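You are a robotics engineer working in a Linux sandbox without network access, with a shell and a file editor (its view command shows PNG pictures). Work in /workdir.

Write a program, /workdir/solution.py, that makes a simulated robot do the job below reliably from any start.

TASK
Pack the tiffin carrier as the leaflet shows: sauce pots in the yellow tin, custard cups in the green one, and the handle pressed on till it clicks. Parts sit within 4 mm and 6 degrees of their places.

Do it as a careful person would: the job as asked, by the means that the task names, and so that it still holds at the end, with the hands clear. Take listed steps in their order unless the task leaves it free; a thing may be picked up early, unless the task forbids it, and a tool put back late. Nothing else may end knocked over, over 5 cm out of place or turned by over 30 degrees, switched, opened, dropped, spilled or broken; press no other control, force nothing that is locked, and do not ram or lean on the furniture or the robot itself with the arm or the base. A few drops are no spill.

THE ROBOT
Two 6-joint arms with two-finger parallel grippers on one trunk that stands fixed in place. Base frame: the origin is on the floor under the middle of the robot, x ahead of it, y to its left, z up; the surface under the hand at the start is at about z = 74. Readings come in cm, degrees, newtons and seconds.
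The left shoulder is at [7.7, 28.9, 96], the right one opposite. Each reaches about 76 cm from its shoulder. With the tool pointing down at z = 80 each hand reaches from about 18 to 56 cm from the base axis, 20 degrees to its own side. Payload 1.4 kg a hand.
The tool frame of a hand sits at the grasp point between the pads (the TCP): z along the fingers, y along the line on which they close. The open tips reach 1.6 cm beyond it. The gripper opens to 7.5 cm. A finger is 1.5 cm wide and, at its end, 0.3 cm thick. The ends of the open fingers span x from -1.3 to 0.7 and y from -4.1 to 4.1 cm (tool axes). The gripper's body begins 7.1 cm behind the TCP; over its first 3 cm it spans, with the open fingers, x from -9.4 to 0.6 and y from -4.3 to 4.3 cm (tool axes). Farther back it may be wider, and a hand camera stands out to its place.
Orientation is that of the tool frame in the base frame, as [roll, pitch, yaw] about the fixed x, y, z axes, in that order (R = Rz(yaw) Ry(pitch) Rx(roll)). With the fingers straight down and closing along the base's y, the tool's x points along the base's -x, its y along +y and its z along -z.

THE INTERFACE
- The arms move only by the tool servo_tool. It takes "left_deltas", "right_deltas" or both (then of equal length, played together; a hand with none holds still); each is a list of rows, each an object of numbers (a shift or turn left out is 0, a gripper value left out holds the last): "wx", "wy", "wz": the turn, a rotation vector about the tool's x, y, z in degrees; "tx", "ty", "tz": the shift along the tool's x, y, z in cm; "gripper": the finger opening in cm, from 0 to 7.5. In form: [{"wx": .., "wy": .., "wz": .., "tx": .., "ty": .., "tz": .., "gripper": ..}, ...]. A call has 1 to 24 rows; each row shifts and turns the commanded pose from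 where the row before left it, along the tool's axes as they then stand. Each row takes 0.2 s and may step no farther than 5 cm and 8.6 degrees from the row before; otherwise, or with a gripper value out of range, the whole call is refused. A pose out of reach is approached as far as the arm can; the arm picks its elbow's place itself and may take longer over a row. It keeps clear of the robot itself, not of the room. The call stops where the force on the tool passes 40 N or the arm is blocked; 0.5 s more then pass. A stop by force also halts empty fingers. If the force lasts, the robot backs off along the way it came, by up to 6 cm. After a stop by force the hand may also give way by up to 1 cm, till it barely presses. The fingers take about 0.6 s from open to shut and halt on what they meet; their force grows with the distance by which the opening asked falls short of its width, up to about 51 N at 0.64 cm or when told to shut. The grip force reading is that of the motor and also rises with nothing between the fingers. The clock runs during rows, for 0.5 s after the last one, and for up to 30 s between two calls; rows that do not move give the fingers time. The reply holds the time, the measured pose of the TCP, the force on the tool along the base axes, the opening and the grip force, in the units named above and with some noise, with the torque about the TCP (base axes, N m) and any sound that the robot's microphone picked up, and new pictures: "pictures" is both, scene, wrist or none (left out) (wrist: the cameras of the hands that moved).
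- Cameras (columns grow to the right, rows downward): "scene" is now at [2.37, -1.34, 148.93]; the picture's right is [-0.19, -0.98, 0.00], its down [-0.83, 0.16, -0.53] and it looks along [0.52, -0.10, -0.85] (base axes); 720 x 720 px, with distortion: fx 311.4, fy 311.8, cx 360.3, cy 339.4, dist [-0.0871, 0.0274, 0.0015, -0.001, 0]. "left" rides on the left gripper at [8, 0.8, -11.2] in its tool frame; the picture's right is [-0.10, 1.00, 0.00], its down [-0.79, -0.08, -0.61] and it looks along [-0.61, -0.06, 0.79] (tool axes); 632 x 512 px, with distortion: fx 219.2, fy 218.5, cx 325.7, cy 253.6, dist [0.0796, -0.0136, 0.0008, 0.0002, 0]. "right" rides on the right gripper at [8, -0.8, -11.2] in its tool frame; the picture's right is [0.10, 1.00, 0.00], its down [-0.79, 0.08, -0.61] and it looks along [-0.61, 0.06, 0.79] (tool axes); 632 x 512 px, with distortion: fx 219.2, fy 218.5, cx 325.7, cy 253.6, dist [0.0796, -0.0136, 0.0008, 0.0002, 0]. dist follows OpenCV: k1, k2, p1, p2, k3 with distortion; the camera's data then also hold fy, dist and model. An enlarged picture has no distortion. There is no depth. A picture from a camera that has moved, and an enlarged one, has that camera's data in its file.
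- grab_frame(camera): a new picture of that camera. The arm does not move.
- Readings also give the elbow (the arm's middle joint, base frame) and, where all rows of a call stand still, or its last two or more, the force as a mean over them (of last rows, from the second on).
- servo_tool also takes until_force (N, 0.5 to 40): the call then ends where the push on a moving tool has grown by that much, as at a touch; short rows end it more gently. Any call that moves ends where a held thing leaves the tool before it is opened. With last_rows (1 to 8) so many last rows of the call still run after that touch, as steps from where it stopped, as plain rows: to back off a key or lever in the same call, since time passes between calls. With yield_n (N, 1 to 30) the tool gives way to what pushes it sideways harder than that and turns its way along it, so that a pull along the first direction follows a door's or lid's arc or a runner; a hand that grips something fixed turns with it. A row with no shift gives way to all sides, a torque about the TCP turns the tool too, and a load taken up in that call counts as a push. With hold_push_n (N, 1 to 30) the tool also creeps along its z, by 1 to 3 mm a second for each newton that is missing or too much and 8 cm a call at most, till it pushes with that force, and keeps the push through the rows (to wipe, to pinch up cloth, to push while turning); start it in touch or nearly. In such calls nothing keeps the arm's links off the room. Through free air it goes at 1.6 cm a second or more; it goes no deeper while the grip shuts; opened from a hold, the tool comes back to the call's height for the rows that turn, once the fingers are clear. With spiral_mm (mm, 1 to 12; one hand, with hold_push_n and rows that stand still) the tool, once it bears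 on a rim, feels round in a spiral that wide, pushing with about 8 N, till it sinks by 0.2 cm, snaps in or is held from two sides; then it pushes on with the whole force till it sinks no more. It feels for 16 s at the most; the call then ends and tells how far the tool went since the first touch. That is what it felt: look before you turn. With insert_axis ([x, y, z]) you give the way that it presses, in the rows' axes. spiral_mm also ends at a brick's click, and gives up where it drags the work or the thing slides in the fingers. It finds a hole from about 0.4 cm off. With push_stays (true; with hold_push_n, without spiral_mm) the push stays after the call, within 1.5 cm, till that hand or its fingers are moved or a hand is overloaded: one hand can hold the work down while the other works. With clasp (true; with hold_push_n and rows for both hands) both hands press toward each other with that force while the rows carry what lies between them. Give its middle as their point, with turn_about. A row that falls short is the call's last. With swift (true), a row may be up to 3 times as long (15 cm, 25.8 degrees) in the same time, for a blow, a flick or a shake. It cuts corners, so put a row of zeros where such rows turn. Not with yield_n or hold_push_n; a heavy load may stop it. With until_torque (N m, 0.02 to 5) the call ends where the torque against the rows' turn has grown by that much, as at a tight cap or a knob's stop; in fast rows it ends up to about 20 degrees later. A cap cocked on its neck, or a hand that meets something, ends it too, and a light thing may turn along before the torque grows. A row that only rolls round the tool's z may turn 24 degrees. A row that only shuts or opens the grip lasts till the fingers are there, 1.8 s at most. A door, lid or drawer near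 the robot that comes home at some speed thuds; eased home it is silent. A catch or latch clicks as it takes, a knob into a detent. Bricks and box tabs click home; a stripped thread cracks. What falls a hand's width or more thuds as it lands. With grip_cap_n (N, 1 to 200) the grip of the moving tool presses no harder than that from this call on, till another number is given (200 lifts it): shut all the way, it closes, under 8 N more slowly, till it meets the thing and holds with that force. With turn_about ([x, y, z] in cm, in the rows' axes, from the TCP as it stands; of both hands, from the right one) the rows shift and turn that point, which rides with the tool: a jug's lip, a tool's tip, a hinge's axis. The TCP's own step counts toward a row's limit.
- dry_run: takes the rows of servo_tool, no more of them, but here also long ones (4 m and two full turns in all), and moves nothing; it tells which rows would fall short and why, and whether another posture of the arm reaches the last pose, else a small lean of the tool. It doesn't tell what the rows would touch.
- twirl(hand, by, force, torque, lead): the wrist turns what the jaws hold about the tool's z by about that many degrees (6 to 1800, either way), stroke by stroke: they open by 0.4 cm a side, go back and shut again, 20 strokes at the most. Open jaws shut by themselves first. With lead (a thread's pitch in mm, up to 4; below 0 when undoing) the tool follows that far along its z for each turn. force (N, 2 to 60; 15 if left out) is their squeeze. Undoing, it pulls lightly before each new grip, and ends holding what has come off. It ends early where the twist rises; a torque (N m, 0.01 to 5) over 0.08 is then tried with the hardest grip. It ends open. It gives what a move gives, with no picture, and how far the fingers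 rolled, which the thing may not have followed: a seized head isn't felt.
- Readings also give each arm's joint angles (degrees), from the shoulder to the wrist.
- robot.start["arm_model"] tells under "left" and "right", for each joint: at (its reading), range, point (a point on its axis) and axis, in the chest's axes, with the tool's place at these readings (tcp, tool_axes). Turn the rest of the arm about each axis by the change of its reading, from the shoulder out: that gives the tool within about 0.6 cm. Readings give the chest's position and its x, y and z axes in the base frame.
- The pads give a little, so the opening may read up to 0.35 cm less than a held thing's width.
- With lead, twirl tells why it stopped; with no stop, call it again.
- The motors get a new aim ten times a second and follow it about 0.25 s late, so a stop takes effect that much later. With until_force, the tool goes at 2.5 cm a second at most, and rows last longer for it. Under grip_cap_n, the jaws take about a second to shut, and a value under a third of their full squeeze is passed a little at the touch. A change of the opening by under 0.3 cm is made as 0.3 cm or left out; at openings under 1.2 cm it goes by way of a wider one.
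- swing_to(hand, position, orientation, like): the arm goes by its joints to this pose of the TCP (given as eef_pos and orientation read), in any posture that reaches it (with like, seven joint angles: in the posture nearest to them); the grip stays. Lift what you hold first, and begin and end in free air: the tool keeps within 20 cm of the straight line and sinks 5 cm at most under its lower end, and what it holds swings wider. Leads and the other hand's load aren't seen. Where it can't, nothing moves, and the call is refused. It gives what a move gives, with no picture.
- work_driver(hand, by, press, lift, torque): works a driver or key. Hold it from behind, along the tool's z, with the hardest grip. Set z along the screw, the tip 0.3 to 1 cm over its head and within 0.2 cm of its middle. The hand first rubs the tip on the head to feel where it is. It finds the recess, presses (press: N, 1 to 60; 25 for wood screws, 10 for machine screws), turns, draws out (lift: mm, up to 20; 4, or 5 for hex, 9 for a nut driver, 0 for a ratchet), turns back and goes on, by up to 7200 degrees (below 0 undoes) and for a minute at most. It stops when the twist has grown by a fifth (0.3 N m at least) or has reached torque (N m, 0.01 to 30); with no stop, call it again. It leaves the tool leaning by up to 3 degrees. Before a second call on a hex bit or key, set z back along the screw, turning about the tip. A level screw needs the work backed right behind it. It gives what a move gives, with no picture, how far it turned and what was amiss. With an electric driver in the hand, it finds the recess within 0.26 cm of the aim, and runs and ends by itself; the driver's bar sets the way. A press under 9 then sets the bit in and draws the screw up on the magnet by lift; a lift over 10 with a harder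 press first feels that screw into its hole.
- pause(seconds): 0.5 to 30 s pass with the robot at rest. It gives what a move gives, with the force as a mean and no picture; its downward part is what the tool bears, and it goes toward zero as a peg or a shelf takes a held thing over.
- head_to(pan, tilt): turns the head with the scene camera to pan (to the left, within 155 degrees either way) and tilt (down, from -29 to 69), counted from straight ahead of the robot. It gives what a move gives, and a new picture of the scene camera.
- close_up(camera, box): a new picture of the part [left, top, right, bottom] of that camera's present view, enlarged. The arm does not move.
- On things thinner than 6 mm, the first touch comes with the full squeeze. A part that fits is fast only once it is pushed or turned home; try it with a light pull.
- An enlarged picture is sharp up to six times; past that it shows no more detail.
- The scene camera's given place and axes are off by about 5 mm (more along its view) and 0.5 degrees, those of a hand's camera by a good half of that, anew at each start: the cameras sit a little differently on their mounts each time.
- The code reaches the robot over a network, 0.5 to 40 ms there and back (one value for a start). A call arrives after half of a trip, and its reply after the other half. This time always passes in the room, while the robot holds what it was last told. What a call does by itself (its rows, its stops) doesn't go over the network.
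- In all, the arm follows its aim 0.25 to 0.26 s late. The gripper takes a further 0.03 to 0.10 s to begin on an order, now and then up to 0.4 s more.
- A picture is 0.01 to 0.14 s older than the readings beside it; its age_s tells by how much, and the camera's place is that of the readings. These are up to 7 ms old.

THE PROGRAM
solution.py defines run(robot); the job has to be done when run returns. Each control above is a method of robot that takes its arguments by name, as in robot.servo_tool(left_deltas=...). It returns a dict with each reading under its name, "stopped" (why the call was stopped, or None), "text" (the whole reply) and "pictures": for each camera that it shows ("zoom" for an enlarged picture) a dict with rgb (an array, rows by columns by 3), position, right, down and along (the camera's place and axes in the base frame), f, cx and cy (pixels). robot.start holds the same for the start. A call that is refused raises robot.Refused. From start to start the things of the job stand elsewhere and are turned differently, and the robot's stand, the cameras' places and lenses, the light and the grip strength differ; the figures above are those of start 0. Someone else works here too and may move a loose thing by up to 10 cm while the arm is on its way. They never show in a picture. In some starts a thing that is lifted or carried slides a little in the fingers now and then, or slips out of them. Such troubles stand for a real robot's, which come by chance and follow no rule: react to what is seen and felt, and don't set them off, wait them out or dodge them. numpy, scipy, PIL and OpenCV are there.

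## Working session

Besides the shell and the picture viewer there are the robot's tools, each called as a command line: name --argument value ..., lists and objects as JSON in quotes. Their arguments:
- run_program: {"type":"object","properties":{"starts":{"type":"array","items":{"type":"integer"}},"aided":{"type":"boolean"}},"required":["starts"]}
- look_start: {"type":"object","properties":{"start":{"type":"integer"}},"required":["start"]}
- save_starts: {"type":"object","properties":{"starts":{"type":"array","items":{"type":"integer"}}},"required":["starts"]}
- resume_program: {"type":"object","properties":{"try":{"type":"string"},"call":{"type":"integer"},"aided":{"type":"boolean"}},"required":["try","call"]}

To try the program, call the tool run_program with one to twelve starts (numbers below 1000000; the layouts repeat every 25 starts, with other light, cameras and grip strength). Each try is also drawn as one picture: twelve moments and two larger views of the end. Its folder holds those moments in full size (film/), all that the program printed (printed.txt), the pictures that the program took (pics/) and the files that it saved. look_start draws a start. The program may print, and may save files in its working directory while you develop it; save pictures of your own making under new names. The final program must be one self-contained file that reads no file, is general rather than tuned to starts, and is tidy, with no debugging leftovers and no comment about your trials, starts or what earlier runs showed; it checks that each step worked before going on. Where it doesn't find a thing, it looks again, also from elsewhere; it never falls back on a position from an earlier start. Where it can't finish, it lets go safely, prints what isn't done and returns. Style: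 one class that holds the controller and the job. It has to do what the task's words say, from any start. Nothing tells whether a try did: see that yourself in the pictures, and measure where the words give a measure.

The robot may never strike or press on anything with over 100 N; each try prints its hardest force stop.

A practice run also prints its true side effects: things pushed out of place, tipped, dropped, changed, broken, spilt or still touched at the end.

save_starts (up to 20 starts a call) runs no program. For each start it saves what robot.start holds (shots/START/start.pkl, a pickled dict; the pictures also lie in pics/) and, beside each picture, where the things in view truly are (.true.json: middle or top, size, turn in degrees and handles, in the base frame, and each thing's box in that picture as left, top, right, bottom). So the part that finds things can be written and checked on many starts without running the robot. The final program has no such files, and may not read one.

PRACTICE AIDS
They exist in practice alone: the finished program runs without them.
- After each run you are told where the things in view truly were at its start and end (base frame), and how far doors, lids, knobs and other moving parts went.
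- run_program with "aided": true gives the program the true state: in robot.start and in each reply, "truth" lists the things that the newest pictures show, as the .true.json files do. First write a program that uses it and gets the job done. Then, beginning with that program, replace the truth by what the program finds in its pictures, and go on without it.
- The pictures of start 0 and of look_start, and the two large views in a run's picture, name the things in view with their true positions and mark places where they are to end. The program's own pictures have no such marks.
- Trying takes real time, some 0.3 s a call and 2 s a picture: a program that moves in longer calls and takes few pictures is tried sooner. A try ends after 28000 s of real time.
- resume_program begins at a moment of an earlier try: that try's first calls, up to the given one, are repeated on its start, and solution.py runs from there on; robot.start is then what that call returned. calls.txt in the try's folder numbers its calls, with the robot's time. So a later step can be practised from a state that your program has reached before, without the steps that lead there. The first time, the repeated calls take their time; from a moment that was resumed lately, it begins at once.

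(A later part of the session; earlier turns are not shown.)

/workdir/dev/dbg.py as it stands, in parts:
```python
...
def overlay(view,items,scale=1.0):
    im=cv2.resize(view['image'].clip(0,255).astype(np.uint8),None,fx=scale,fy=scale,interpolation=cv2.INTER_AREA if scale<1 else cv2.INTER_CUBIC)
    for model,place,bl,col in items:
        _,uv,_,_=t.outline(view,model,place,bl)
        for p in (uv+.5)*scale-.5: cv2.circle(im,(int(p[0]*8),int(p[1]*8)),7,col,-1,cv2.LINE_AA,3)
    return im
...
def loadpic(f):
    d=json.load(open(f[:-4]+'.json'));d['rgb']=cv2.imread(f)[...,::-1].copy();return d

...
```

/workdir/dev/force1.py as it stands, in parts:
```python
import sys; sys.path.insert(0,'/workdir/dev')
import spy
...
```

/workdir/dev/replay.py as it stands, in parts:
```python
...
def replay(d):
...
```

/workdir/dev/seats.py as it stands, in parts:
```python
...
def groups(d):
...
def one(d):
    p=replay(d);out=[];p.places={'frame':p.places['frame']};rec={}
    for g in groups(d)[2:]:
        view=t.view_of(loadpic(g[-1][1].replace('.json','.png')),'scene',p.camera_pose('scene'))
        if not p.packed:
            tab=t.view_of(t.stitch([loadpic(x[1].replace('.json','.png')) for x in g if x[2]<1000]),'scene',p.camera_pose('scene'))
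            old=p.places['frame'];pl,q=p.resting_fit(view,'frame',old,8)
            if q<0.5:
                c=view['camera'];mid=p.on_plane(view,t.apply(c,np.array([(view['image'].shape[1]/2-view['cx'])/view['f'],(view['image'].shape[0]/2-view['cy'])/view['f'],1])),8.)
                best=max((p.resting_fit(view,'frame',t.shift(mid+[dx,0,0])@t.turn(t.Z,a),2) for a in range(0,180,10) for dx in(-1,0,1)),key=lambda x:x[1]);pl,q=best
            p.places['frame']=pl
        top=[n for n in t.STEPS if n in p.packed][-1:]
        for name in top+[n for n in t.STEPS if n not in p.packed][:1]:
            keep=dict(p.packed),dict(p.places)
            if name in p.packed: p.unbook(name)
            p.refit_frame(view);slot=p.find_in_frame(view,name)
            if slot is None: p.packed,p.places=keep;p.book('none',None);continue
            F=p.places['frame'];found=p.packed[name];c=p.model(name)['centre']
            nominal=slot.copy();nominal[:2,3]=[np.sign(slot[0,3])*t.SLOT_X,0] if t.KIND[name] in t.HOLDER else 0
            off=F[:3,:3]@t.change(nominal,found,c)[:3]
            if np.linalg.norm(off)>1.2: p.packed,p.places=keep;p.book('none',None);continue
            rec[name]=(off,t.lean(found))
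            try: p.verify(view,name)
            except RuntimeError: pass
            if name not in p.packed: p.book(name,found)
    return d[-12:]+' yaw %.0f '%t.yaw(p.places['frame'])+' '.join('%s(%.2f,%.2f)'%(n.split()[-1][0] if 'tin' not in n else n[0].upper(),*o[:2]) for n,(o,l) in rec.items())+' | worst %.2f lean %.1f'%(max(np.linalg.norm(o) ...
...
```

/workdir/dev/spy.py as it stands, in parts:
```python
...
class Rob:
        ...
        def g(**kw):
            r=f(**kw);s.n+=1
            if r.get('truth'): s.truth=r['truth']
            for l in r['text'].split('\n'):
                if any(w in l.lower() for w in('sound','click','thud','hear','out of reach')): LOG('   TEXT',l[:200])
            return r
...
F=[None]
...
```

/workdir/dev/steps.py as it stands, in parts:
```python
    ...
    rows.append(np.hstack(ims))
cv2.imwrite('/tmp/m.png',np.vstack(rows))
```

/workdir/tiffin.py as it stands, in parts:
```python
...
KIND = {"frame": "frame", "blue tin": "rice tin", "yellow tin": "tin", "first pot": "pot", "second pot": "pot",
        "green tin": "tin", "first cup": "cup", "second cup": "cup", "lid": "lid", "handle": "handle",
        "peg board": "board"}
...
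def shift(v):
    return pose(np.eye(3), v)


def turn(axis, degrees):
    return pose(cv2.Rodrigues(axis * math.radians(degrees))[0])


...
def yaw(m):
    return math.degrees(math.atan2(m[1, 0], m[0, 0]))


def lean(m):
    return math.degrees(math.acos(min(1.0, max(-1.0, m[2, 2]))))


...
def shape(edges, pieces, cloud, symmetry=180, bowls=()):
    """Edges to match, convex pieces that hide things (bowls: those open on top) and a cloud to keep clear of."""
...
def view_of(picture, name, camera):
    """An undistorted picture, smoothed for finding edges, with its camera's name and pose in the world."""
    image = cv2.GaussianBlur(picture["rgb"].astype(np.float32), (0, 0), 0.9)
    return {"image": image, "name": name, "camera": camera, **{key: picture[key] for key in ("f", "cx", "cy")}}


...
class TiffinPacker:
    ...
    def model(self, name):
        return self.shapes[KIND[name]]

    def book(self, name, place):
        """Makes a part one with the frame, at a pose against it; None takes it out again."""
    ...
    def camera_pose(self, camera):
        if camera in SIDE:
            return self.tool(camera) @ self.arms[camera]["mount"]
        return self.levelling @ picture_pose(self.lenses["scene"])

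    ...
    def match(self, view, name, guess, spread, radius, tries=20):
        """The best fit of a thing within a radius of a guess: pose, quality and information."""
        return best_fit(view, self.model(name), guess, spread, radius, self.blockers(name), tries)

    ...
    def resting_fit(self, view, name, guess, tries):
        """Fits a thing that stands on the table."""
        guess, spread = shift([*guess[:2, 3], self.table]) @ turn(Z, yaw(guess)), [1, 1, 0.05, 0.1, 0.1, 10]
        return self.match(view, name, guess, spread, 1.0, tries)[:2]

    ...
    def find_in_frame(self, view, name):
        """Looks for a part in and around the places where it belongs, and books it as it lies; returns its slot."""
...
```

run_program --starts '[5001,5004,5005,5008,5010,5013,5014,5016,5017,5018,5019,5023]'

```text
start 5001: the program ran to its end; ended at 693 s after 582 calls; force stops 0; side effects: none; picture: runs/048_start5001/film.png
truly, at the start (base frame, cm): carrier frame middle [44.2, -7.7, 82.8], turned 178.0 degrees; blue tin middle [32.9, 12.2, 76.5], turned 17.0 degrees; yellow tin middle [52.4, 11.8, 76.5], turned 76.0 degrees; green tin middle [34.0, -24.0, 76.5], turned -90.0 degrees; sauce pot middle [50.9, 27.8, 75.4], turned 101.0 degrees; sauce pot middle [50.9, 34.9, 75.4], turned -148.0 degrees; custard cup middle [31.6, -36.2, 75.3], turned 119.0 degrees; custard cup middle [24.2, -22.9, 75.3], turned 66.0 degrees; cream lid middle [49.3, -22.2, 75.6], turned 76.0 degrees; carrier handle middle [49.0, -45.9, 75.8], turned -105.0 degrees; peg board middle [51.9, -38.2, 75.1], turned -63.0 degrees
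truly, at the end (base frame, cm): carrier frame middle [43.6, -7.2, 82.8], turned 122.0 degrees; blue tin middle [43.6, -7.3, 77.3], turned -58.0 degrees; yellow tin middle [43.6, -7.2, 81.8], turned -58.0 degrees; green tin middle [43.5, -7.2, 86.3], turned -58.0 degrees; sauce pot middle [42.3, -5.0, 81.4], turned -62.0 degrees; sauce pot middle [45.0, -9.5, 81.4], turned 126.0 degrees; cream lid middle [43.6, -7.2, 89.7], turned 93.0 degrees; carrier handle middle [43.6, -7.2, 93.2], turned 122.0 degrees
The tiffin carrier is packed.

start 5004: the program ran to its end; ended at 633 s after 544 calls; force stops 0; side effects: none; picture: runs/048_start5004/film.png
truly, at the start (base frame, cm): carrier frame middle [46.9, -10.3, 82.8], turned -89.0 degrees; blue tin middle [37.0, 9.6, 76.5], turned 168.0 degrees; yellow tin middle [31.2, -10.1, 76.5], turned 78.0 degrees; green tin middle [39.0, -29.0, 76.5], turned -90.0 degrees; sauce pot middle [54.9, 8.6, 75.4], turned -6.0 degrees; sauce pot middle [51.4, 20.6, 75.4], turned -91.0 degrees; custard cup middle [33.6, -42.6, 75.3], turned 132.0 degrees; custard cup middle [35.3, -50.8, 75.3], turned -77.0 degrees; cream lid middle [62.8, -10.5, 75.6], turned -23.0 degrees; carrier handle middle [61.2, -37.5, 75.7], turned -45.0 degrees; peg board middle [60.8, -43.3, 75.1], turned -114.0 degrees
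truly, at the end (base frame, cm): carrier frame middle [46.0, -10.4, 82.8], turned -63.0 degrees; blue tin middle [46.1, -10.5, 77.3], turned 117.0 degrees; yellow tin middle [46.1, -10.4, 81.8], turned 116.0 degrees; green tin middle [46.1, -10.3, 86.3], turned -64.0 degrees; sauce pot middle [47.1, -12.7, 81.4], turned 55.0 degrees; custard cup middle [47.3, -12.7, 85.8], turned -80.0 degrees; custard cup middle [44.9, -8.0, 85.8], turned -116.0 degrees; cream lid middle [46.1, -10.3, 89.7], turned -28.0 degrees; carrier handle middle [46.0, -10.4, 93.2], turned 117.0 degrees
The tiffin carrier is packed.

start 5005: the program ran to its end; ended at 720 s after 616 calls; force stops 0; side effects: none; picture: runs/048_start5005/film.png
truly, at the start (base frame, cm): carrier frame middle [37.6, -11.2, 82.8], turned 82.0 degrees; blue tin middle [38.6, 17.0, 76.5], turned -101.0 degrees; yellow tin middle [56.0, 5.0, 76.5], turned 118.0 degrees; green tin middle [36.8, -31.1, 76.5], turned -126.0 degrees; sauce pot middle [31.7, 34.0, 75.4], turned 178.0 degrees; sauce pot middle [50.3, 21.4, 75.4], turned -131.0 degrees; custard cup middle [54.9, -13.1, 75.3], turned -73.0 degrees; custard cup middle [31.4, -51.2, 75.3], turned -122.0 degrees; cream lid middle [54.9, -25.5, 75.6], turned 80.0 degrees; carrier handle middle [53.3, -48.8, 74.9], turned 177.0 degrees; peg board middle [57.0, -36.0, 75.1], turned -90.0 degrees
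truly, at the end (base frame, cm): carrier frame middle [42.1, -9.2, 82.8], turned 120.0 degrees; blue tin middle [42.1, -9.1, 77.3], turned -60.0 degrees; yellow tin middle [42.2, -9.2, 81.8], turned 120.0 degrees; green tin middle [42.2, -9.3, 86.3], turned -60.0 degrees; sauce pot middle [43.6, -11.5, 81.4], turned -121.0 degrees; cream lid middle [42.3, -9.4, 89.7], turned 110.0 degrees; carrier handle middle [42.1, -9.2, 93.2], turned 120.0 degrees
The tiffin carrier is packed.

start 5008: the program ran to its end; ended at 627 s after 531 calls; force stops 0; side effects: none; picture: runs/048_start5008/film.png
truly, at the start (base frame, cm): carrier frame middle [37.1, -10.0, 82.8], turned -11.0 degrees; blue tin middle [40.0, 11.0, 76.5], turned -45.0 degrees; yellow tin middle [61.6, 14.6, 76.5], turned 58.0 degrees; green tin middle [41.3, -29.8, 76.5], turned 1.0 degrees; sauce pot middle [56.0, 33.1, 75.4], turned 138.0 degrees; sauce pot middle [42.1, 42.6, 75.4], turned -150.0 degrees; custard cup middle [54.9, -50.6, 75.3], turned 121.0 degrees; custard cup middle [33.1, -57.2, 75.3], turned -53.0 degrees; cream lid middle [59.0, -6.6, 75.6], turned 73.0 degrees; carrier handle middle [58.3, -36.9, 76.1], turned -59.0 degrees
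truly, at the end (base frame, cm): carrier frame middle [39.7, -3.0, 82.8], turned -52.0 degrees; blue tin middle [39.8, -2.9, 77.3], turned -52.0 degrees; yellow tin middle [39.8, -3.0, 81.8], turned -53.0 degrees; green tin middle [39.8, -3.0, 86.3], turned 128.0 degrees; sauce pot middle [38.2, -0.9, 81.4], turned 143.0 degrees; custard cup middle [38.1, -0.9, 85.8], turned -155.0 degrees; cream lid middle [39.9, -2.9, 89.7], turned 81.0 degrees; carrier handle middle [39.7, -3.0, 93.2], turned 128.0 degrees
Trouble: the frame is not where it was
The tiffin carrier is packed.

start 5010: the program ran to its end; ended at 694 s after 580 calls; force stops 0; side effects: none; picture: runs/048_start5010/film.png
truly, at the start (base frame, cm): carrier frame middle [38.3, 0.5, 82.8], turned 1.0 degrees; blue tin middle [32.8, 24.9, 76.5], turned 15.0 degrees; yellow tin middle [53.7, 37.2, 76.5], turned 76.0 degrees; green tin middle [33.3, -27.0, 76.5], turned 178.0 degrees; sauce pot middle [29.1, 10.6, 75.4], turned 179.0 degrees; sauce pot middle [52.3, 0.5, 75.4], turned 172.0 degrees; custard cup middle [39.8, -10.0, 75.3], turned 97.0 degrees; custard cup middle [28.1, -52.0, 75.3], turned 151.0 degrees; cream lid middle [48.8, -42.0, 75.6], turned -77.0 degrees; carrier handle middle [56.4, -22.2, 75.8], turned 36.0 degrees; peg board middle [52.8, -26.3, 75.1], turned -117.0 degrees
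truly, at the end (base frame, cm): carrier frame middle [38.2, 0.7, 82.8], turned -48.0 degrees; blue tin middle [38.4, 0.6, 77.3], turned -48.0 degrees; yellow tin middle [38.3, 0.6, 81.8], turned 131.0 degrees; green tin middle [38.2, 0.5, 86.3], turned 132.0 degrees; sauce pot middle [40.0, -1.4, 81.4], turned -141.0 degrees; sauce pot middle [36.4, 2.6, 81.4], turned 92.0 degrees; custard cup middle [36.3, 2.5, 85.8], turned 77.0 degrees; cream lid middle [38.2, 0.4, 89.7], turned -17.0 degrees; carrier handle middle [38.2, 0.7, 93.2], turned 132.0 degrees
The tiffin carrier is packed.

start 5013: the program ran to its end; ended at 672 s after 561 calls; force stops 0; side effects: none; picture: runs/048_start5013/film.png
truly, at the start (base frame, cm): carrier frame middle [32.7, -0.3, 82.8], turned 123.0 degrees; blue tin middle [29.9, 27.1, 76.5], turned -80.0 degrees; yellow tin middle [48.9, 27.5, 76.5], turned -115.0 degrees; green tin middle [33.2, -21.7, 76.5], turned -66.0 degrees; sauce pot middle [46.2, 46.8, 75.4], turned 32.0 degrees; sauce pot middle [30.7, 43.0, 75.4], turned -62.0 degrees; custard cup middle [52.1, -41.9, 75.3], turned 14.0 degrees; custard cup middle [62.7, -35.3, 75.3], turned -17.0 degrees; cream lid middle [51.1, -3.4, 75.6], turned -34.0 degrees; carrier handle middle [42.7, -40.7, 74.9], turned 46.0 degrees; peg board middle [52.0, -26.0, 75.1], turned -90.0 degrees; leaflet middle [75.3, 9.8, 87.3], turned -91.0 degrees
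truly, at the end (base frame, cm): carrier frame middle [36.2, 0.0, 82.8], turned 134.0 degrees; blue tin middle [36.3, 0.1, 77.3], turned -46.0 degrees; yellow tin middle [36.2, 0.1, 81.8], turned 135.0 degrees; green tin middle [36.2, 0.0, 86.3], turned -45.0 degrees; sauce pot middle [34.3, 2.0, 81.4], turned -29.0 degrees; sauce pot middle [38.2, -1.9, 81.4], turned -4.0 degrees; custard cup middle [34.3, 1.9, 85.8], turned -92.0 degrees; custard cup middle [38.1, -2.0, 85.8], turned 131.0 degrees; cream lid middle [36.3, -0.1, 89.7], turned -20.0 degrees; carrier handle middle [36.2, 0.0, 93.2], turned 134.0 degrees
The tiffin carrier is packed.

start 5014: the program ran to its end; ended at 692 s after 569 calls; force stops 0; side effects: none; picture: runs/048_start5014/film.png
truly, at the start (base frame, cm): carrier frame middle [56.0, -6.4, 82.8], turned -104.0 degrees; blue tin middle [39.9, 0.9, 76.5], turned -86.0 degrees; yellow tin middle [26.9, 23.6, 76.5], turned -18.0 degrees; green tin middle [33.7, -24.5, 76.5], turned 128.0 degrees; sauce pot middle [42.3, 31.5, 75.4], turned -61.0 degrees; sauce pot middle [48.1, 17.5, 75.4], turned -118.0 degrees; custard cup middle [60.2, -25.7, 75.3], turned -4.0 degrees; custard cup middle [28.5, -41.8, 75.3], turned -153.0 degrees; cream lid middle [49.9, -35.4, 75.6], turned -91.0 degrees; carrier handle middle [39.6, -57.8, 74.9], turned 90.0 degrees
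truly, at the end (base frame, cm): carrier frame middle [47.3, -15.3, 82.8], turned -70.0 degrees; blue tin middle [47.4, -15.3, 77.3], turned -70.0 degrees; yellow tin middle [47.2, -15.3, 81.8], turned -69.0 degrees; green tin middle [47.3, -15.3, 86.3], turned 111.0 degrees; sauce pot middle [48.2, -17.8, 81.4], turned -55.0 degrees; sauce pot middle [46.3, -12.9, 81.4], turned 83.0 degrees; custard cup middle [46.2, -12.9, 85.8], turned -75.0 degrees; cream lid middle [47.4, -15.3, 89.7], turned -71.0 degrees; carrier handle middle [47.3, -15.3, 93.2], turned 110.0 degrees; peg board middle [52.0, -46.0, 75.1], turned -90.0 degrees
The tiffin carrier is packed.

start 5016: the program ran to its end; ended at 685 s after 564 calls; force stops 0; side effects: none; picture: runs/048_start5016/film.png
truly, at the start (base frame, cm): carrier frame middle [37.1, -17.1, 82.8], turned 8.0 degrees; blue tin middle [41.9, 9.2, 76.5], turned -90.0 degrees; yellow tin middle [57.5, 7.3, 76.5], turned -86.0 degrees; green tin middle [38.5, -34.2, 76.5], turned -98.0 degrees; sauce pot middle [34.3, 23.5, 75.4], turned 154.0 degrees; sauce pot middle [46.6, 25.2, 75.4], turned 32.0 degrees; custard cup middle [35.6, -52.6, 75.3], turned -128.0 degrees; custard cup middle [47.2, -62.5, 75.3], turned 142.0 degrees; cream lid middle [57.5, -22.0, 75.6], turned -111.0 degrees; carrier handle middle [54.8, -46.2, 74.9], turned -62.0 degrees; copper cooler middle [37.0, 75.6, 79.1], turned -90.0 degrees; peg board middle [64.0, -42.4, 75.1], turned -97.0 degrees
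truly, at the end (base frame, cm): carrier frame middle [45.1, -11.9, 82.8], turned -65.0 degrees; blue tin middle [45.1, -12.0, 77.3], turned -64.0 degrees; yellow tin middle [45.0, -12.0, 81.8], turned -64.0 degrees; green tin middle [45.1, -12.1, 86.3], turned -64.0 degrees; sauce pot middle [46.3, -14.4, 81.4], turned 130.0 degrees; cream lid middle [45.2, -12.1, 89.7], turned -100.0 degrees; carrier handle middle [45.1, -11.9, 93.2], turned 115.0 degrees
Trouble: the right arm was stopped: row 1 (row 1: the arm can't take that pose from this posture; short by 0.0 cm and 3.0 degrees)
The tiffin carrier is packed.

start 5017: the program ran to its end; ended at 743 s after 597 calls; force stops 0; side effects: none; picture: runs/048_start5017/film.png
truly, at the start (base frame, cm): carrier frame middle [48.0, -10.0, 82.8], turned -90.0 degrees; blue tin middle [37.2, 10.1, 76.5], turned -130.0 degrees; yellow tin middle [56.2, 8.3, 76.5], turned 176.0 degrees; green tin middle [37.9, -29.9, 76.5], turned 119.0 degrees; sauce pot middle [47.5, 26.4, 75.4], turned 100.0 degrees; sauce pot middle [62.0, 25.2, 75.4], turned -110.0 degrees; custard cup middle [43.9, -59.7, 75.3], turned 144.0 degrees; custard cup middle [44.9, -51.8, 75.3], turned -151.0 degrees; cream lid middle [54.5, -28.4, 75.6], turned 88.0 degrees; carrier handle middle [62.6, -53.9, 75.6], turned -80.0 degrees; peg board middle [62.3, -44.4, 75.1], turned -117.0 degrees
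truly, at the end (base frame, cm): carrier frame middle [44.1, -9.2, 82.8], turned -63.0 degrees; blue tin middle [44.2, -9.3, 77.3], turned -63.0 degrees; yellow tin middle [44.1, -9.3, 81.8], turned 118.0 degrees; green tin middle [44.2, -9.3, 86.3], turned 117.0 degrees; sauce pot middle [42.8, -6.9, 81.4], turned 82.0 degrees; cream lid middle [44.2, -9.2, 89.7], turned 115.0 degrees; carrier handle middle [44.1, -9.2, 93.2], turned 117.0 degrees
Trouble: the frame is not where it was
The tiffin carrier is packed.

start 5018: the program ran to its end; ended at 630 s after 527 calls; force stops 0; side effects: none; picture: runs/048_start5018/film.png
truly, at the start (base frame, cm): carrier frame middle [38.9, -1.1, 82.8], turned -33.0 degrees; blue tin middle [58.0, -1.5, 76.5], turned -86.0 degrees; yellow tin middle [62.5, 15.0, 76.5], turned -171.0 degrees; green tin middle [40.0, -20.1, 76.5], turned -25.0 degrees; sauce pot middle [42.3, 32.5, 75.4], turned -20.0 degrees; sauce pot middle [53.0, 39.9, 75.4], turned -8.0 degrees; custard cup middle [34.9, -36.2, 75.3], turned 43.0 degrees; custard cup middle [37.6, -55.8, 75.3], turned -116.0 degrees; cream lid middle [60.9, -22.6, 75.6], turned -130.0 degrees; carrier handle middle [57.1, -45.5, 75.6], turned 54.0 degrees; peg board middle [59.5, -39.1, 75.1], turned -115.0 degrees
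truly, at the end (base frame, cm): carrier frame middle [38.5, -2.6, 82.8], turned -51.0 degrees; blue tin middle [38.7, -2.5, 77.3], turned -51.0 degrees; yellow tin middle [38.6, -2.5, 81.8], turned 129.0 degrees; green tin middle [38.7, -2.6, 86.3], turned -51.0 degrees; sauce pot middle [36.9, -0.5, 81.4], turned -70.0 degrees; sauce pot middle [40.4, -4.7, 81.4], turned -59.0 degrees; custard cup middle [36.9, -0.5, 85.8], turned 8.0 degrees; cream lid middle [38.8, -2.6, 89.7], turned -92.0 degrees; carrier handle middle [38.5, -2.6, 93.2], turned 129.0 degrees
The tiffin carrier is packed.

start 5019: the program ran to its end; ended at 592 s after 534 calls; force stops 0; side effects: none; picture: runs/048_start5019/film.png
truly, at the start (base frame, cm): carrier frame middle [43.0, -0.2, 82.8], turned 123.0 degrees; blue tin middle [38.3, 21.0, 76.5], turned -85.0 degrees; yellow tin middle [54.9, 40.2, 76.5], turned 17.0 degrees; green tin middle [36.8, -19.8, 76.5], turned -6.0 degrees; sauce pot middle [35.2, 33.9, 75.4], turned 172.0 degrees; sauce pot middle [58.6, 12.8, 75.4], turned 91.0 degrees; custard cup middle [47.4, -34.6, 75.3], turned -13.0 degrees; custard cup middle [48.1, -44.0, 75.3], turned -114.0 degrees; cream lid middle [61.6, -1.9, 75.6], turned 164.0 degrees; carrier handle middle [35.1, -31.1, 74.9], turned -161.0 degrees; peg board middle [57.0, -26.0, 75.1], turned -90.0 degrees
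truly, at the end (base frame, cm): carrier frame middle [35.4, 0.6, 82.8], turned 136.0 degrees; blue tin middle [35.6, 0.7, 77.3], turned -44.0 degrees; yellow tin middle [35.6, 0.6, 81.8], turned -44.0 degrees; green tin middle [35.6, 0.6, 86.3], turned -44.0 degrees; sauce pot middle [33.7, 2.4, 81.4], turned 115.0 degrees; sauce pot middle [37.4, -1.2, 81.4], turned 48.0 degrees; custard cup middle [33.6, 2.5, 85.8], turned -71.0 degrees; custard cup middle [37.4, -1.2, 85.8], turned -20.0 degrees; cream lid middle [35.5, 0.6, 89.7], turned 151.0 degrees; carrier handle middle [35.4, 0.6, 93.2], turned 137.0 degrees
Trouble: the frame is not where it was
The tiffin carrier is packed.

start 5023: the program ran to its end; ended at 811 s after 664 calls; force stops 0; side effects: none; picture: runs/048_start5023/film.png
truly, at the start (base frame, cm): carrier frame middle [50.7, -6.6, 82.8], turned -93.0 degrees; blue tin middle [27.2, 19.6, 76.5], turned 89.0 degrees; yellow tin middle [55.3, 14.0, 76.5], turned -83.0 degrees; green tin middle [27.4, -35.1, 76.5], turned -90.0 degrees; sauce pot middle [31.6, -1.6, 75.4], turned -9.0 degrees; sauce pot middle [45.0, 17.6, 75.4], turned -177.0 degrees; custard cup middle [40.0, -13.7, 75.3], turned -82.0 degrees; custard cup middle [38.7, -31.8, 75.3], turned 138.0 degrees; cream lid middle [52.1, -24.3, 75.6], turned -134.0 degrees; carrier handle middle [58.6, -48.5, 75.7], turned -41.0 degrees; peg board middle [57.1, -43.7, 75.1], turned -88.0 degrees
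truly, at the end (base frame, cm): carrier frame middle [42.9, -3.8, 82.8], turned -54.0 degrees; blue tin middle [43.1, -3.8, 77.3], turned 126.0 degrees; yellow tin middle [43.0, -3.8, 81.8], turned -54.0 degrees; green tin middle [42.9, -3.8, 86.3], turned -54.0 degrees; sauce pot middle [44.6, -6.0, 81.4], turned 62.0 degrees; sauce pot middle [41.3, -1.6, 81.4], turned 25.0 degrees; custard cup middle [41.4, -1.6, 85.8], turned 59.0 degrees; custard cup middle [44.4, -5.9, 85.8], turned 175.0 degrees; cream lid middle [42.8, -3.9, 89.7], turned -114.0 degrees; carrier handle middle [42.9, -3.8, 93.2], turned 126.0 degrees
Trouble: the first pot is not where it was
The tiffin carrier is packed.
```

```bash
cd /workdir; cat > dev/filled.py <<'E'
"""For each run: the last picture with the pots open, the last with the cups open, and the end."""
import glob,json,cv2,sys,numpy as np
sys.path.insert(0,'/workdir/dev')
from seats import groups
cells=[]
for d in sys.argv[1:]:
    ims=[cv2.imread(g[-1][1].replace('.json','.png')) for g in groups(d)[2:]]
    def mid(im): h,w=im.shape[:2];return cv2.cvtColor(im[h//4:h*3//5,w//3:w*2//3],cv2.COLOR_BGR2HSV).astype(int)
    red=[(((m[...,0]<5)|(m[...,0]>175))&(m[...,1]>130)&(m[...,2]>130)).mean() for m in map(mid,ims)]
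    k=max(i for i,r in enumerate(red) if r>0.03)
    knob=[((m[...,2]>190)&(m[...,1]<110)).mean() for m in map(mid,ims)]
    lid=min(i for i,r in enumerate(knob) if i>k+2 and r>0.52)
    row=[]
    for im in (ims[k],ims[lid-1],ims[-1]):
        c=cv2.resize(im,(210,210),interpolation=cv2.INTER_AREA);row.append(c)
    c=np.hstack(row);cv2.putText(c,d.split('start')[1],(2,205),0,.6,(0,255,255),2);cells.append(c)
while len(cells)%3: cells.append(0*cells[0])
cv2.imwrite('/tmp/m.png',np.vstack([np.hstack(cells[i:i+3]) for i in range(0,len(cells),3)]))
E
python3 dev/filled.py runs/047_start* runs/048_start*; cd dev; OMP_NUM_THREADS=1 timeout 500 python3 seats.py ../runs/048_start* 2>&1 | tail -12
```

```text
48_start5001 yaw 122 B(-0.06,-0.10) Y(0.00,-0.00) p(0.10,-0.02) p(-0.07,-0.00) G(-0.08,-0.02) c(0.10,0.02) c(0.10,-0.03) l(0.02,0.04) h(-0.04,-0.01) | worst 0.12 lean 2.7
48_start5004 yaw 117 B(0.12,-0.05) Y(0.10,-0.05) p(-0.06,-0.01) p(-0.05,0.09) G(0.06,0.05) c(0.00,0.05) c(0.11,0.07) l(0.13,0.06) h(-0.10,0.01) | worst 0.14 lean 2.9
48_start5005 yaw 120 B(-0.04,0.14) Y(0.05,0.04) p(-0.03,-0.05) p(0.11,0.04) G(0.09,-0.09) c(0.25,-0.06) c(0.02,-0.14) l(0.22,-0.18) h(-0.05,-0.01) | worst 0.29 lean 2.7
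48_start5008 yaw 128 B(0.04,0.16) Y(-0.03,0.04) p(-0.02,-0.03) p(0.12,0.01) G(0.09,-0.03) c(-0.10,-0.02) c(-0.10,-0.04) l(0.10,0.07) h(-0.16,-0.00) | worst 0.16 lean 2.8
48_start5010 yaw 132 B(0.14,-0.04) Y(0.06,-0.10) p(-0.07,-0.08) p(0.06,-0.07) G(-0.03,-0.10) c(0.04,-0.15) c(-0.15,-0.11) l(0.05,-0.21) h(-0.04,0.03) | worst 0.22 lean 0.5
48_start5013 yaw 135 B(0.12,-0.00) Y(0.02,0.05) p(-0.05,0.06) p(0.11,-0.03) G(0.03,-0.02) c(-0.04,-0.04) c(0.07,-0.19) l(0.16,-0.10) h(-0.03,-0.01) | worst 0.20 lean 2.6
48_start5014 yaw 110 B(0.07,0.04) Y(-0.04,0.07) p(-0.11,-0.00) p(-0.06,-0.01) G(-0.00,-0.00) c(-0.08,-0.03) c(-0.09,-0.03) l(0.12,0.01) h(-0.02,0.03) | worst 0.12 lean 2.3
48_start5016 yaw 115 B(0.02,-0.04) Y(-0.02,-0.02) p(-0.13,0.04) p(0.01,-0.06) G(0.09,-0.08) c(-0.06,-0.04) c(0.05,-0.05) l(0.20,-0.17) h(0.02,0.05) | worst 0.26 lean 2.6
48_start5017 yaw 118 B(0.12,-0.09) Y(0.02,-0.04) p(-0.08,-0.04) p(-0.04,0.01) G(0.14,-0.07) c(0.01,-0.01) c(0.10,-0.04) l(0.12,0.05) h(-0.03,-0.00) | worst 0.16 lean 2.7
48_start5018 yaw 129 B(0.12,0.04) Y(0.02,0.09) p(-0.05,0.04) p(0.05,-0.02) G(0.15,0.02) c(0.02,0.05) c(0.12,0.02) l(0.28,0.04) h(-0.04,0.03) | worst 0.28 lean 2.8
48_start5019 yaw 137 B(0.13,0.06) Y(0.08,0.02) p(0.11,-0.03) p(-0.03,-0.02) G(0.05,-0.02) c(0.01,-0.07) c(0.06,0.02) l(0.06,-0.02) h(-0.12,-0.02) | worst 0.14 lean 0.5
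48_start5023 yaw 126 B(0.14,0.03) Y(0.09,0.01) p(-0.08,0.09) p(0.07,0.01) G(0.07,0.02) c(0.04,0.08) c(0.08,0.08) l(-0.02,-0.02) h(0.05,0.00) | worst 0.15 lean 1.0
```

View /tmp/m.png

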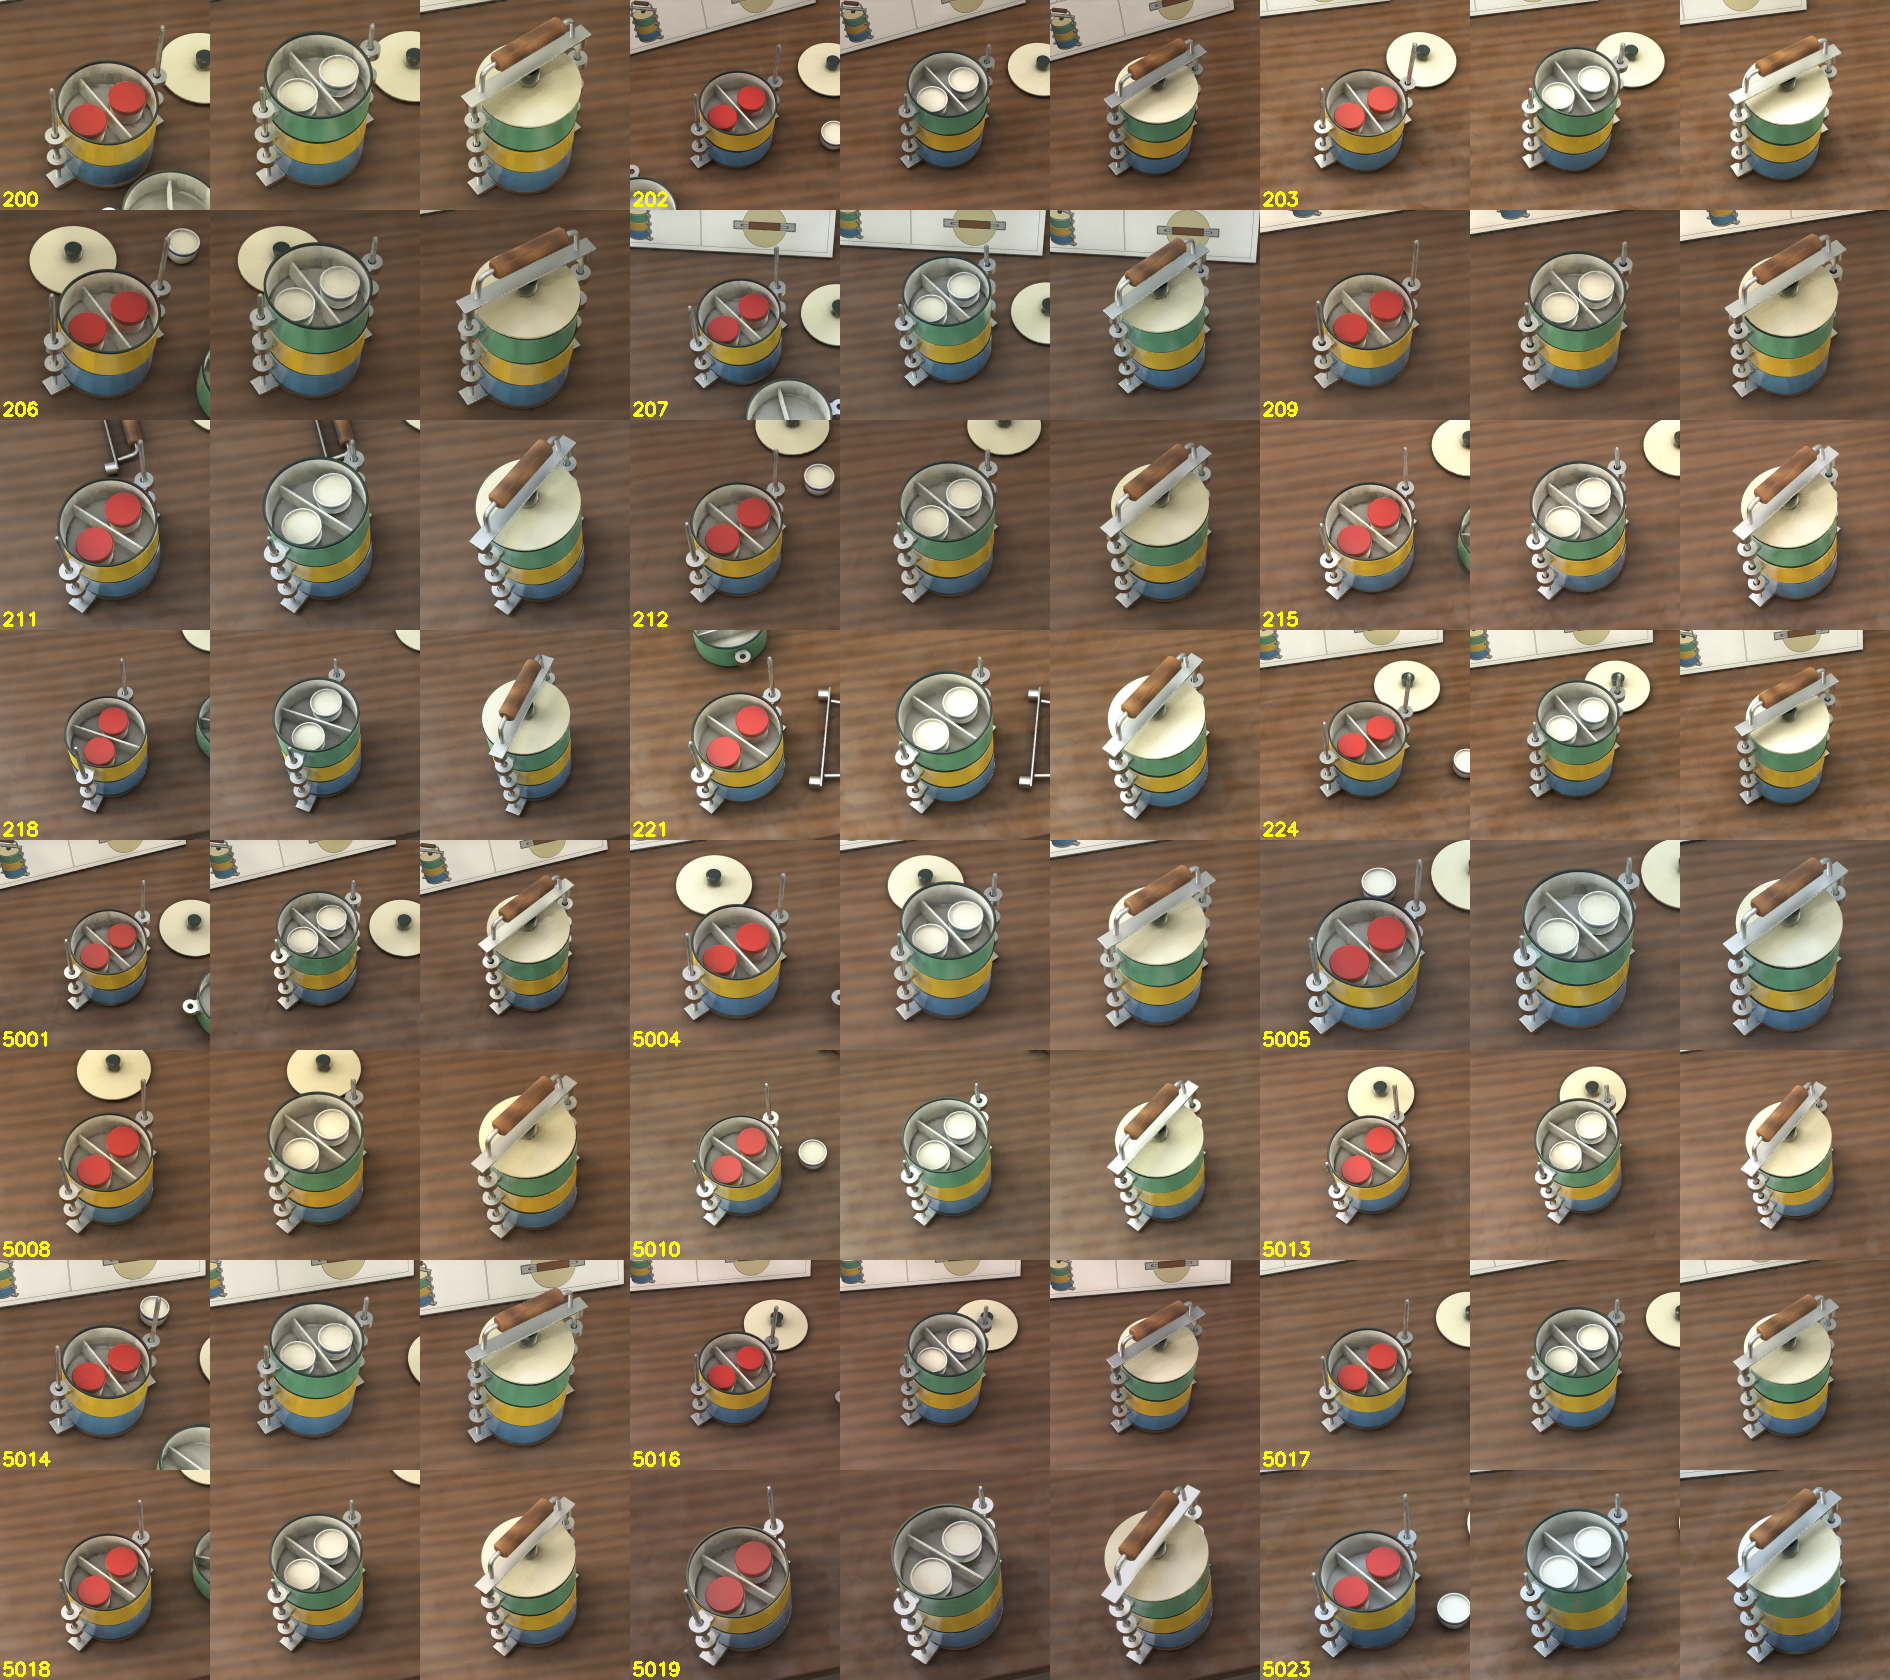

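```bash
cd /workdir; python3 - <<'E'
s=open('dev/seats.py').read()
s=s.replace("top=[n for n in t.STEPS if n in p.packed][-1:]","top=[n for n in t.STEPS if n in p.packed][-1:];top=[n for n in t.STEPS if n in p.packed and t.KIND[n]==t.KIND[top[0]]] if top and t.KIND[top[0]] in t.HOLDER else top;nxt=[n for n in t.STEPS if n not in p.packed][:1]\n        if nxt and nxt[0].startswith('second'): nxt=nxt+top;top=[]\n        elif nxt and top and top[-1].startswith('second'):\n            keep=dict(p.packed),dict(p.places)\n            if p.find_in_frame(view,nxt[0]) is not None: top=[]\n            p.packed,p.places=keep;p.book('none',None)")
s=s.replace("for name in top+[n for n in t.STEPS if n not in p.packed][:1]:","for name in top+nxt:")
s=s.replace("rec[name]=(off,t.lean(found))","rec[name]=(off,t.lean(found))\n            if len(sys.argv)==2: print(g[-1][0],name,off,'lean %.1f'%t.lean(found),'frame',F[:2,3],'%.1f'%t.yaw(F))")
open('dev/seats.py','w').write(s)
E
cd dev; OMP_NUM_THREADS=1 python3 seats.py ../runs/047_start215;  OMP_NUM_THREADS=1 python3 seats.py ../runs/046_start23 | tail -22; cat resume.py | head -20
```

```text
047_start215 yaw 126 B(0.01,-0.10) Y(0.08,-0.12) p(0.04,-0.14) p(0.05,0.36) G(0.19,-0.13) c(0.18,-0.00) c(0.08,-0.06) l(0.24,-0.13) h(0.15,-0.16) | worst 0.37 lean 2.7
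136 blue tin [ 0.01 -0.1   0.  ] lean 0.1 frame [40.65 -4.5 ] 126.2
211 yellow tin [ 0.05 -0.13  0.  ] lean 0.1 frame [40.62 -4.5 ] 126.4
239 yellow tin [ 0.03 -0.14  0.  ] lean 0.1 frame [40.64 -4.49] 126.6
292 yellow tin [ 0.08 -0.12  0.  ] lean 0.0 frame [40.62 -4.5 ] 126.3
292 first pot [ 0.05 -0.17  0.  ] lean 2.9 frame [40.62 -4.51] 126.2
362 second pot [ 0.05  0.36 -0.  ] lean 1.0 frame [40.35 -4.21] 126.4
362 first pot [ 0.04 -0.14  0.  ] lean 2.7 frame [40.35 -4.21] 126.4
473 green tin [ 0.19 -0.13  0.  ] lean 0.0 frame [40.35 -4.21] 126.4
519 green tin [ 0.19 -0.13  0.  ] lean 0.0 frame [40.35 -4.21] 126.4
519 first cup [ 0.18 -0.   -0.  ] lean 0.5 frame [40.4  -4.27] 125.9
565 second cup [ 0.08 -0.06 -0.  ] lean 0.3 frame [40.4  -4.27] 125.9
565 first cup [ 0.18 -0.   -0.  ] lean 0.5 frame [40.4  -4.27] 125.9
609 lid [ 0.24 -0.13  0.01] lean 0.0 frame [40.4  -4.27] 125.9
661 lid [ 0.24 -0.13  0.01] lean 0.0 frame [40.39 -4.24] 125.5
661 handle [ 0.26 -0.19  0.  ] lean 0.7 frame [40.4  -4.22] 125.6
688 handle [ 0.15 -0.16  0.  ] lean 0.7 frame [40.4  -4.22] 125.6
/046_start23 yaw 130 B(0.33,0.45) Y(0.32,0.41) p(0.52,0.43) p(0.14,0.21) G(0.37,0.35) c(0.23,0.21) c(0.61,0.55) l(0.29,0.41) h(0.45,0.34) | worst 0.82 lean 0.7
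133 blue tin [0.33 0.45 0.  ] lean 0.1 frame [41.85 -4.21] 130.1
167 blue tin [0.33 0.45 0.  ] lean 0.1 frame [41.85 -4.21] 130.1
217 yellow tin [0.31 0.41 0.  ] lean 0.0 frame [41.85 -4.21] 130.1
267 yellow tin [0.32 0.41 0.  ] lean 0.1 frame [41.85 -4.21] 130.1
267 first pot [ 0.51  0.47 -0.  ] lean 0.7 frame [41.85 -4.22] 130.1
295 first pot [ 0.51  0.47 -0.  ] lean 0.7 frame [41.85 -4.22] 130.1
335 second pot [ 0.14  0.21 -0.  ] lean 0.7 frame [41.91 -4.29] 129.3
335 first pot [ 0.52  0.43 -0.  ] lean 0.7 frame [41.91 -4.29] 129.3
395 green tin [0.36 0.35 0.  ] lean 0.0 frame [41.91 -4.29] 129.3
426 green tin [0.36 0.35 0.  ] lean 0.0 frame [41.91 -4.29] 129.3
478 green tin [0.37 0.35 0.  ] lean 0.0 frame [41.91 -4.29] 129.3
478 first cup [0.2  0.22 0.  ] lean 0.6 frame [41.91 -4.3 ] 129.3
532 second cup [0.6  0.55 0.  ] lean 0.4 frame [41.79 -4.25] 129.6
532 first cup [0.23 0.21 0.  ] lean 0.5 frame [41.78 -4.24] 129.6
579 first cup [0.23 0.21 0.  ] lean 0.6 frame [41.78 -4.24] 129.6
579 second cup [0.61 0.55 0.  ] lean 0.3 frame [41.78 -4.24] 129.6
628 lid [0.29 0.42 0.01] lean 0.1 frame [41.78 -4.24] 129.6
674 lid [0.29 0.41 0.01] lean 0.1 frame [41.78 -4.24] 129.6
674 handle [0.5  0.34 0.  ] lean 0.6 frame [41.78 -4.24] 129.6
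699 handle [0.45 0.34 0.  ] lean 0.6 frame [41.78 -4.24] 129.6
"""Resume harness: Spy with the state of an earlier try."""
from spy import *
import gzip
def load(robot,f,cls=Spy):
    class R:
        start=pickle.load(open('/workdir/shots/4/start.pkl','rb'));Refused=robot.Refused
    p=cls(R);d,extra=pickle.load(gzip.open(f));p.__dict__.update(d)
    p.robot=Rob(robot);p.robot.n=int(os.path.basename(f)[1:4]);p.k=0
    p.reply=dict(p.reply,**{k:v for k,v in robot.start.items()})
    p.book('handle',p.packed.get('handle'))if 'handle' not in p.places else (lambda h:(p.book('handle',None),p.places.__setitem__('handle',h)))(p.places['handle'])
    return p
def go(robot,f,fn,cls=Spy):
    p=load(robot,f,cls)
    try: fn(p)
    except Exception: LOG(traceback.format_exc());print(traceback.format_exc()[-400:])
    pickle.dump(p.keep,open('moves.pkl','wb'))
```

```bash
cd /workdir/dev; cat > /tmp/a.py <<'E'
import sys;sys.path.insert(0,'/workdir/dev')
from seats import *
d='/workdir/runs/047_start215'
p=replay(d);print('table',p.table,'level',t.lean(p.levelling));gs=groups(d);print([g[-1][0] for g in gs])
ims=[];p.places={'frame':t.shift([40.6,-4.5,p.table])@t.turn(t.Z,126)}
for g in gs[3:]:
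    if g[-1][0]>136: break
    view=t.view_of(loadpic(g[-1][1].replace('.json','.png')),'scene',p.camera_pose('scene'))
    pl,q=p.resting_fit(view,'frame',p.places['frame'],8);print(g[-1][0],pl[:3,3],t.yaw(pl),q)
    free,q2,_=p.match(view,'frame',pl,[1.5]*3+[1]*3,1.0);print('   free',free[:3,3],t.lean(free),q2)
    ims.append(overlay(view,[(p.model('frame'),pl,[],(0,255,0))],1.3))
cv2.imwrite('/tmp/m.png',np.hstack(ims[-2:])[...,::-1])
E
python3 /tmp/a.py
```

```text
table 73.61745687543792 level 0.4433499596615919
[15, 18, 27, 41, 70, 136, 211, 239, 292, 362, 414, 473, 519, 565, 609, 661, 688]
41 [38.92 -4.25 73.62] 126.73764527786211 0.18823529411764706
   free [41.97 -2.64 73.72] 0.48375929012799246 0.32941176470588235
70 [40.65 -4.47 73.62] 126.15826846870978 0.8156862745098039
   free [40.64 -4.47 73.64] 0.1318307298779023 0.8274509803921568
136 [40.65 -4.5  73.62] 126.2299173143463 0.5647058823529412
   free [40.6  -4.49 73.7 ] 0.13388825317716332 0.5725490196078431
```

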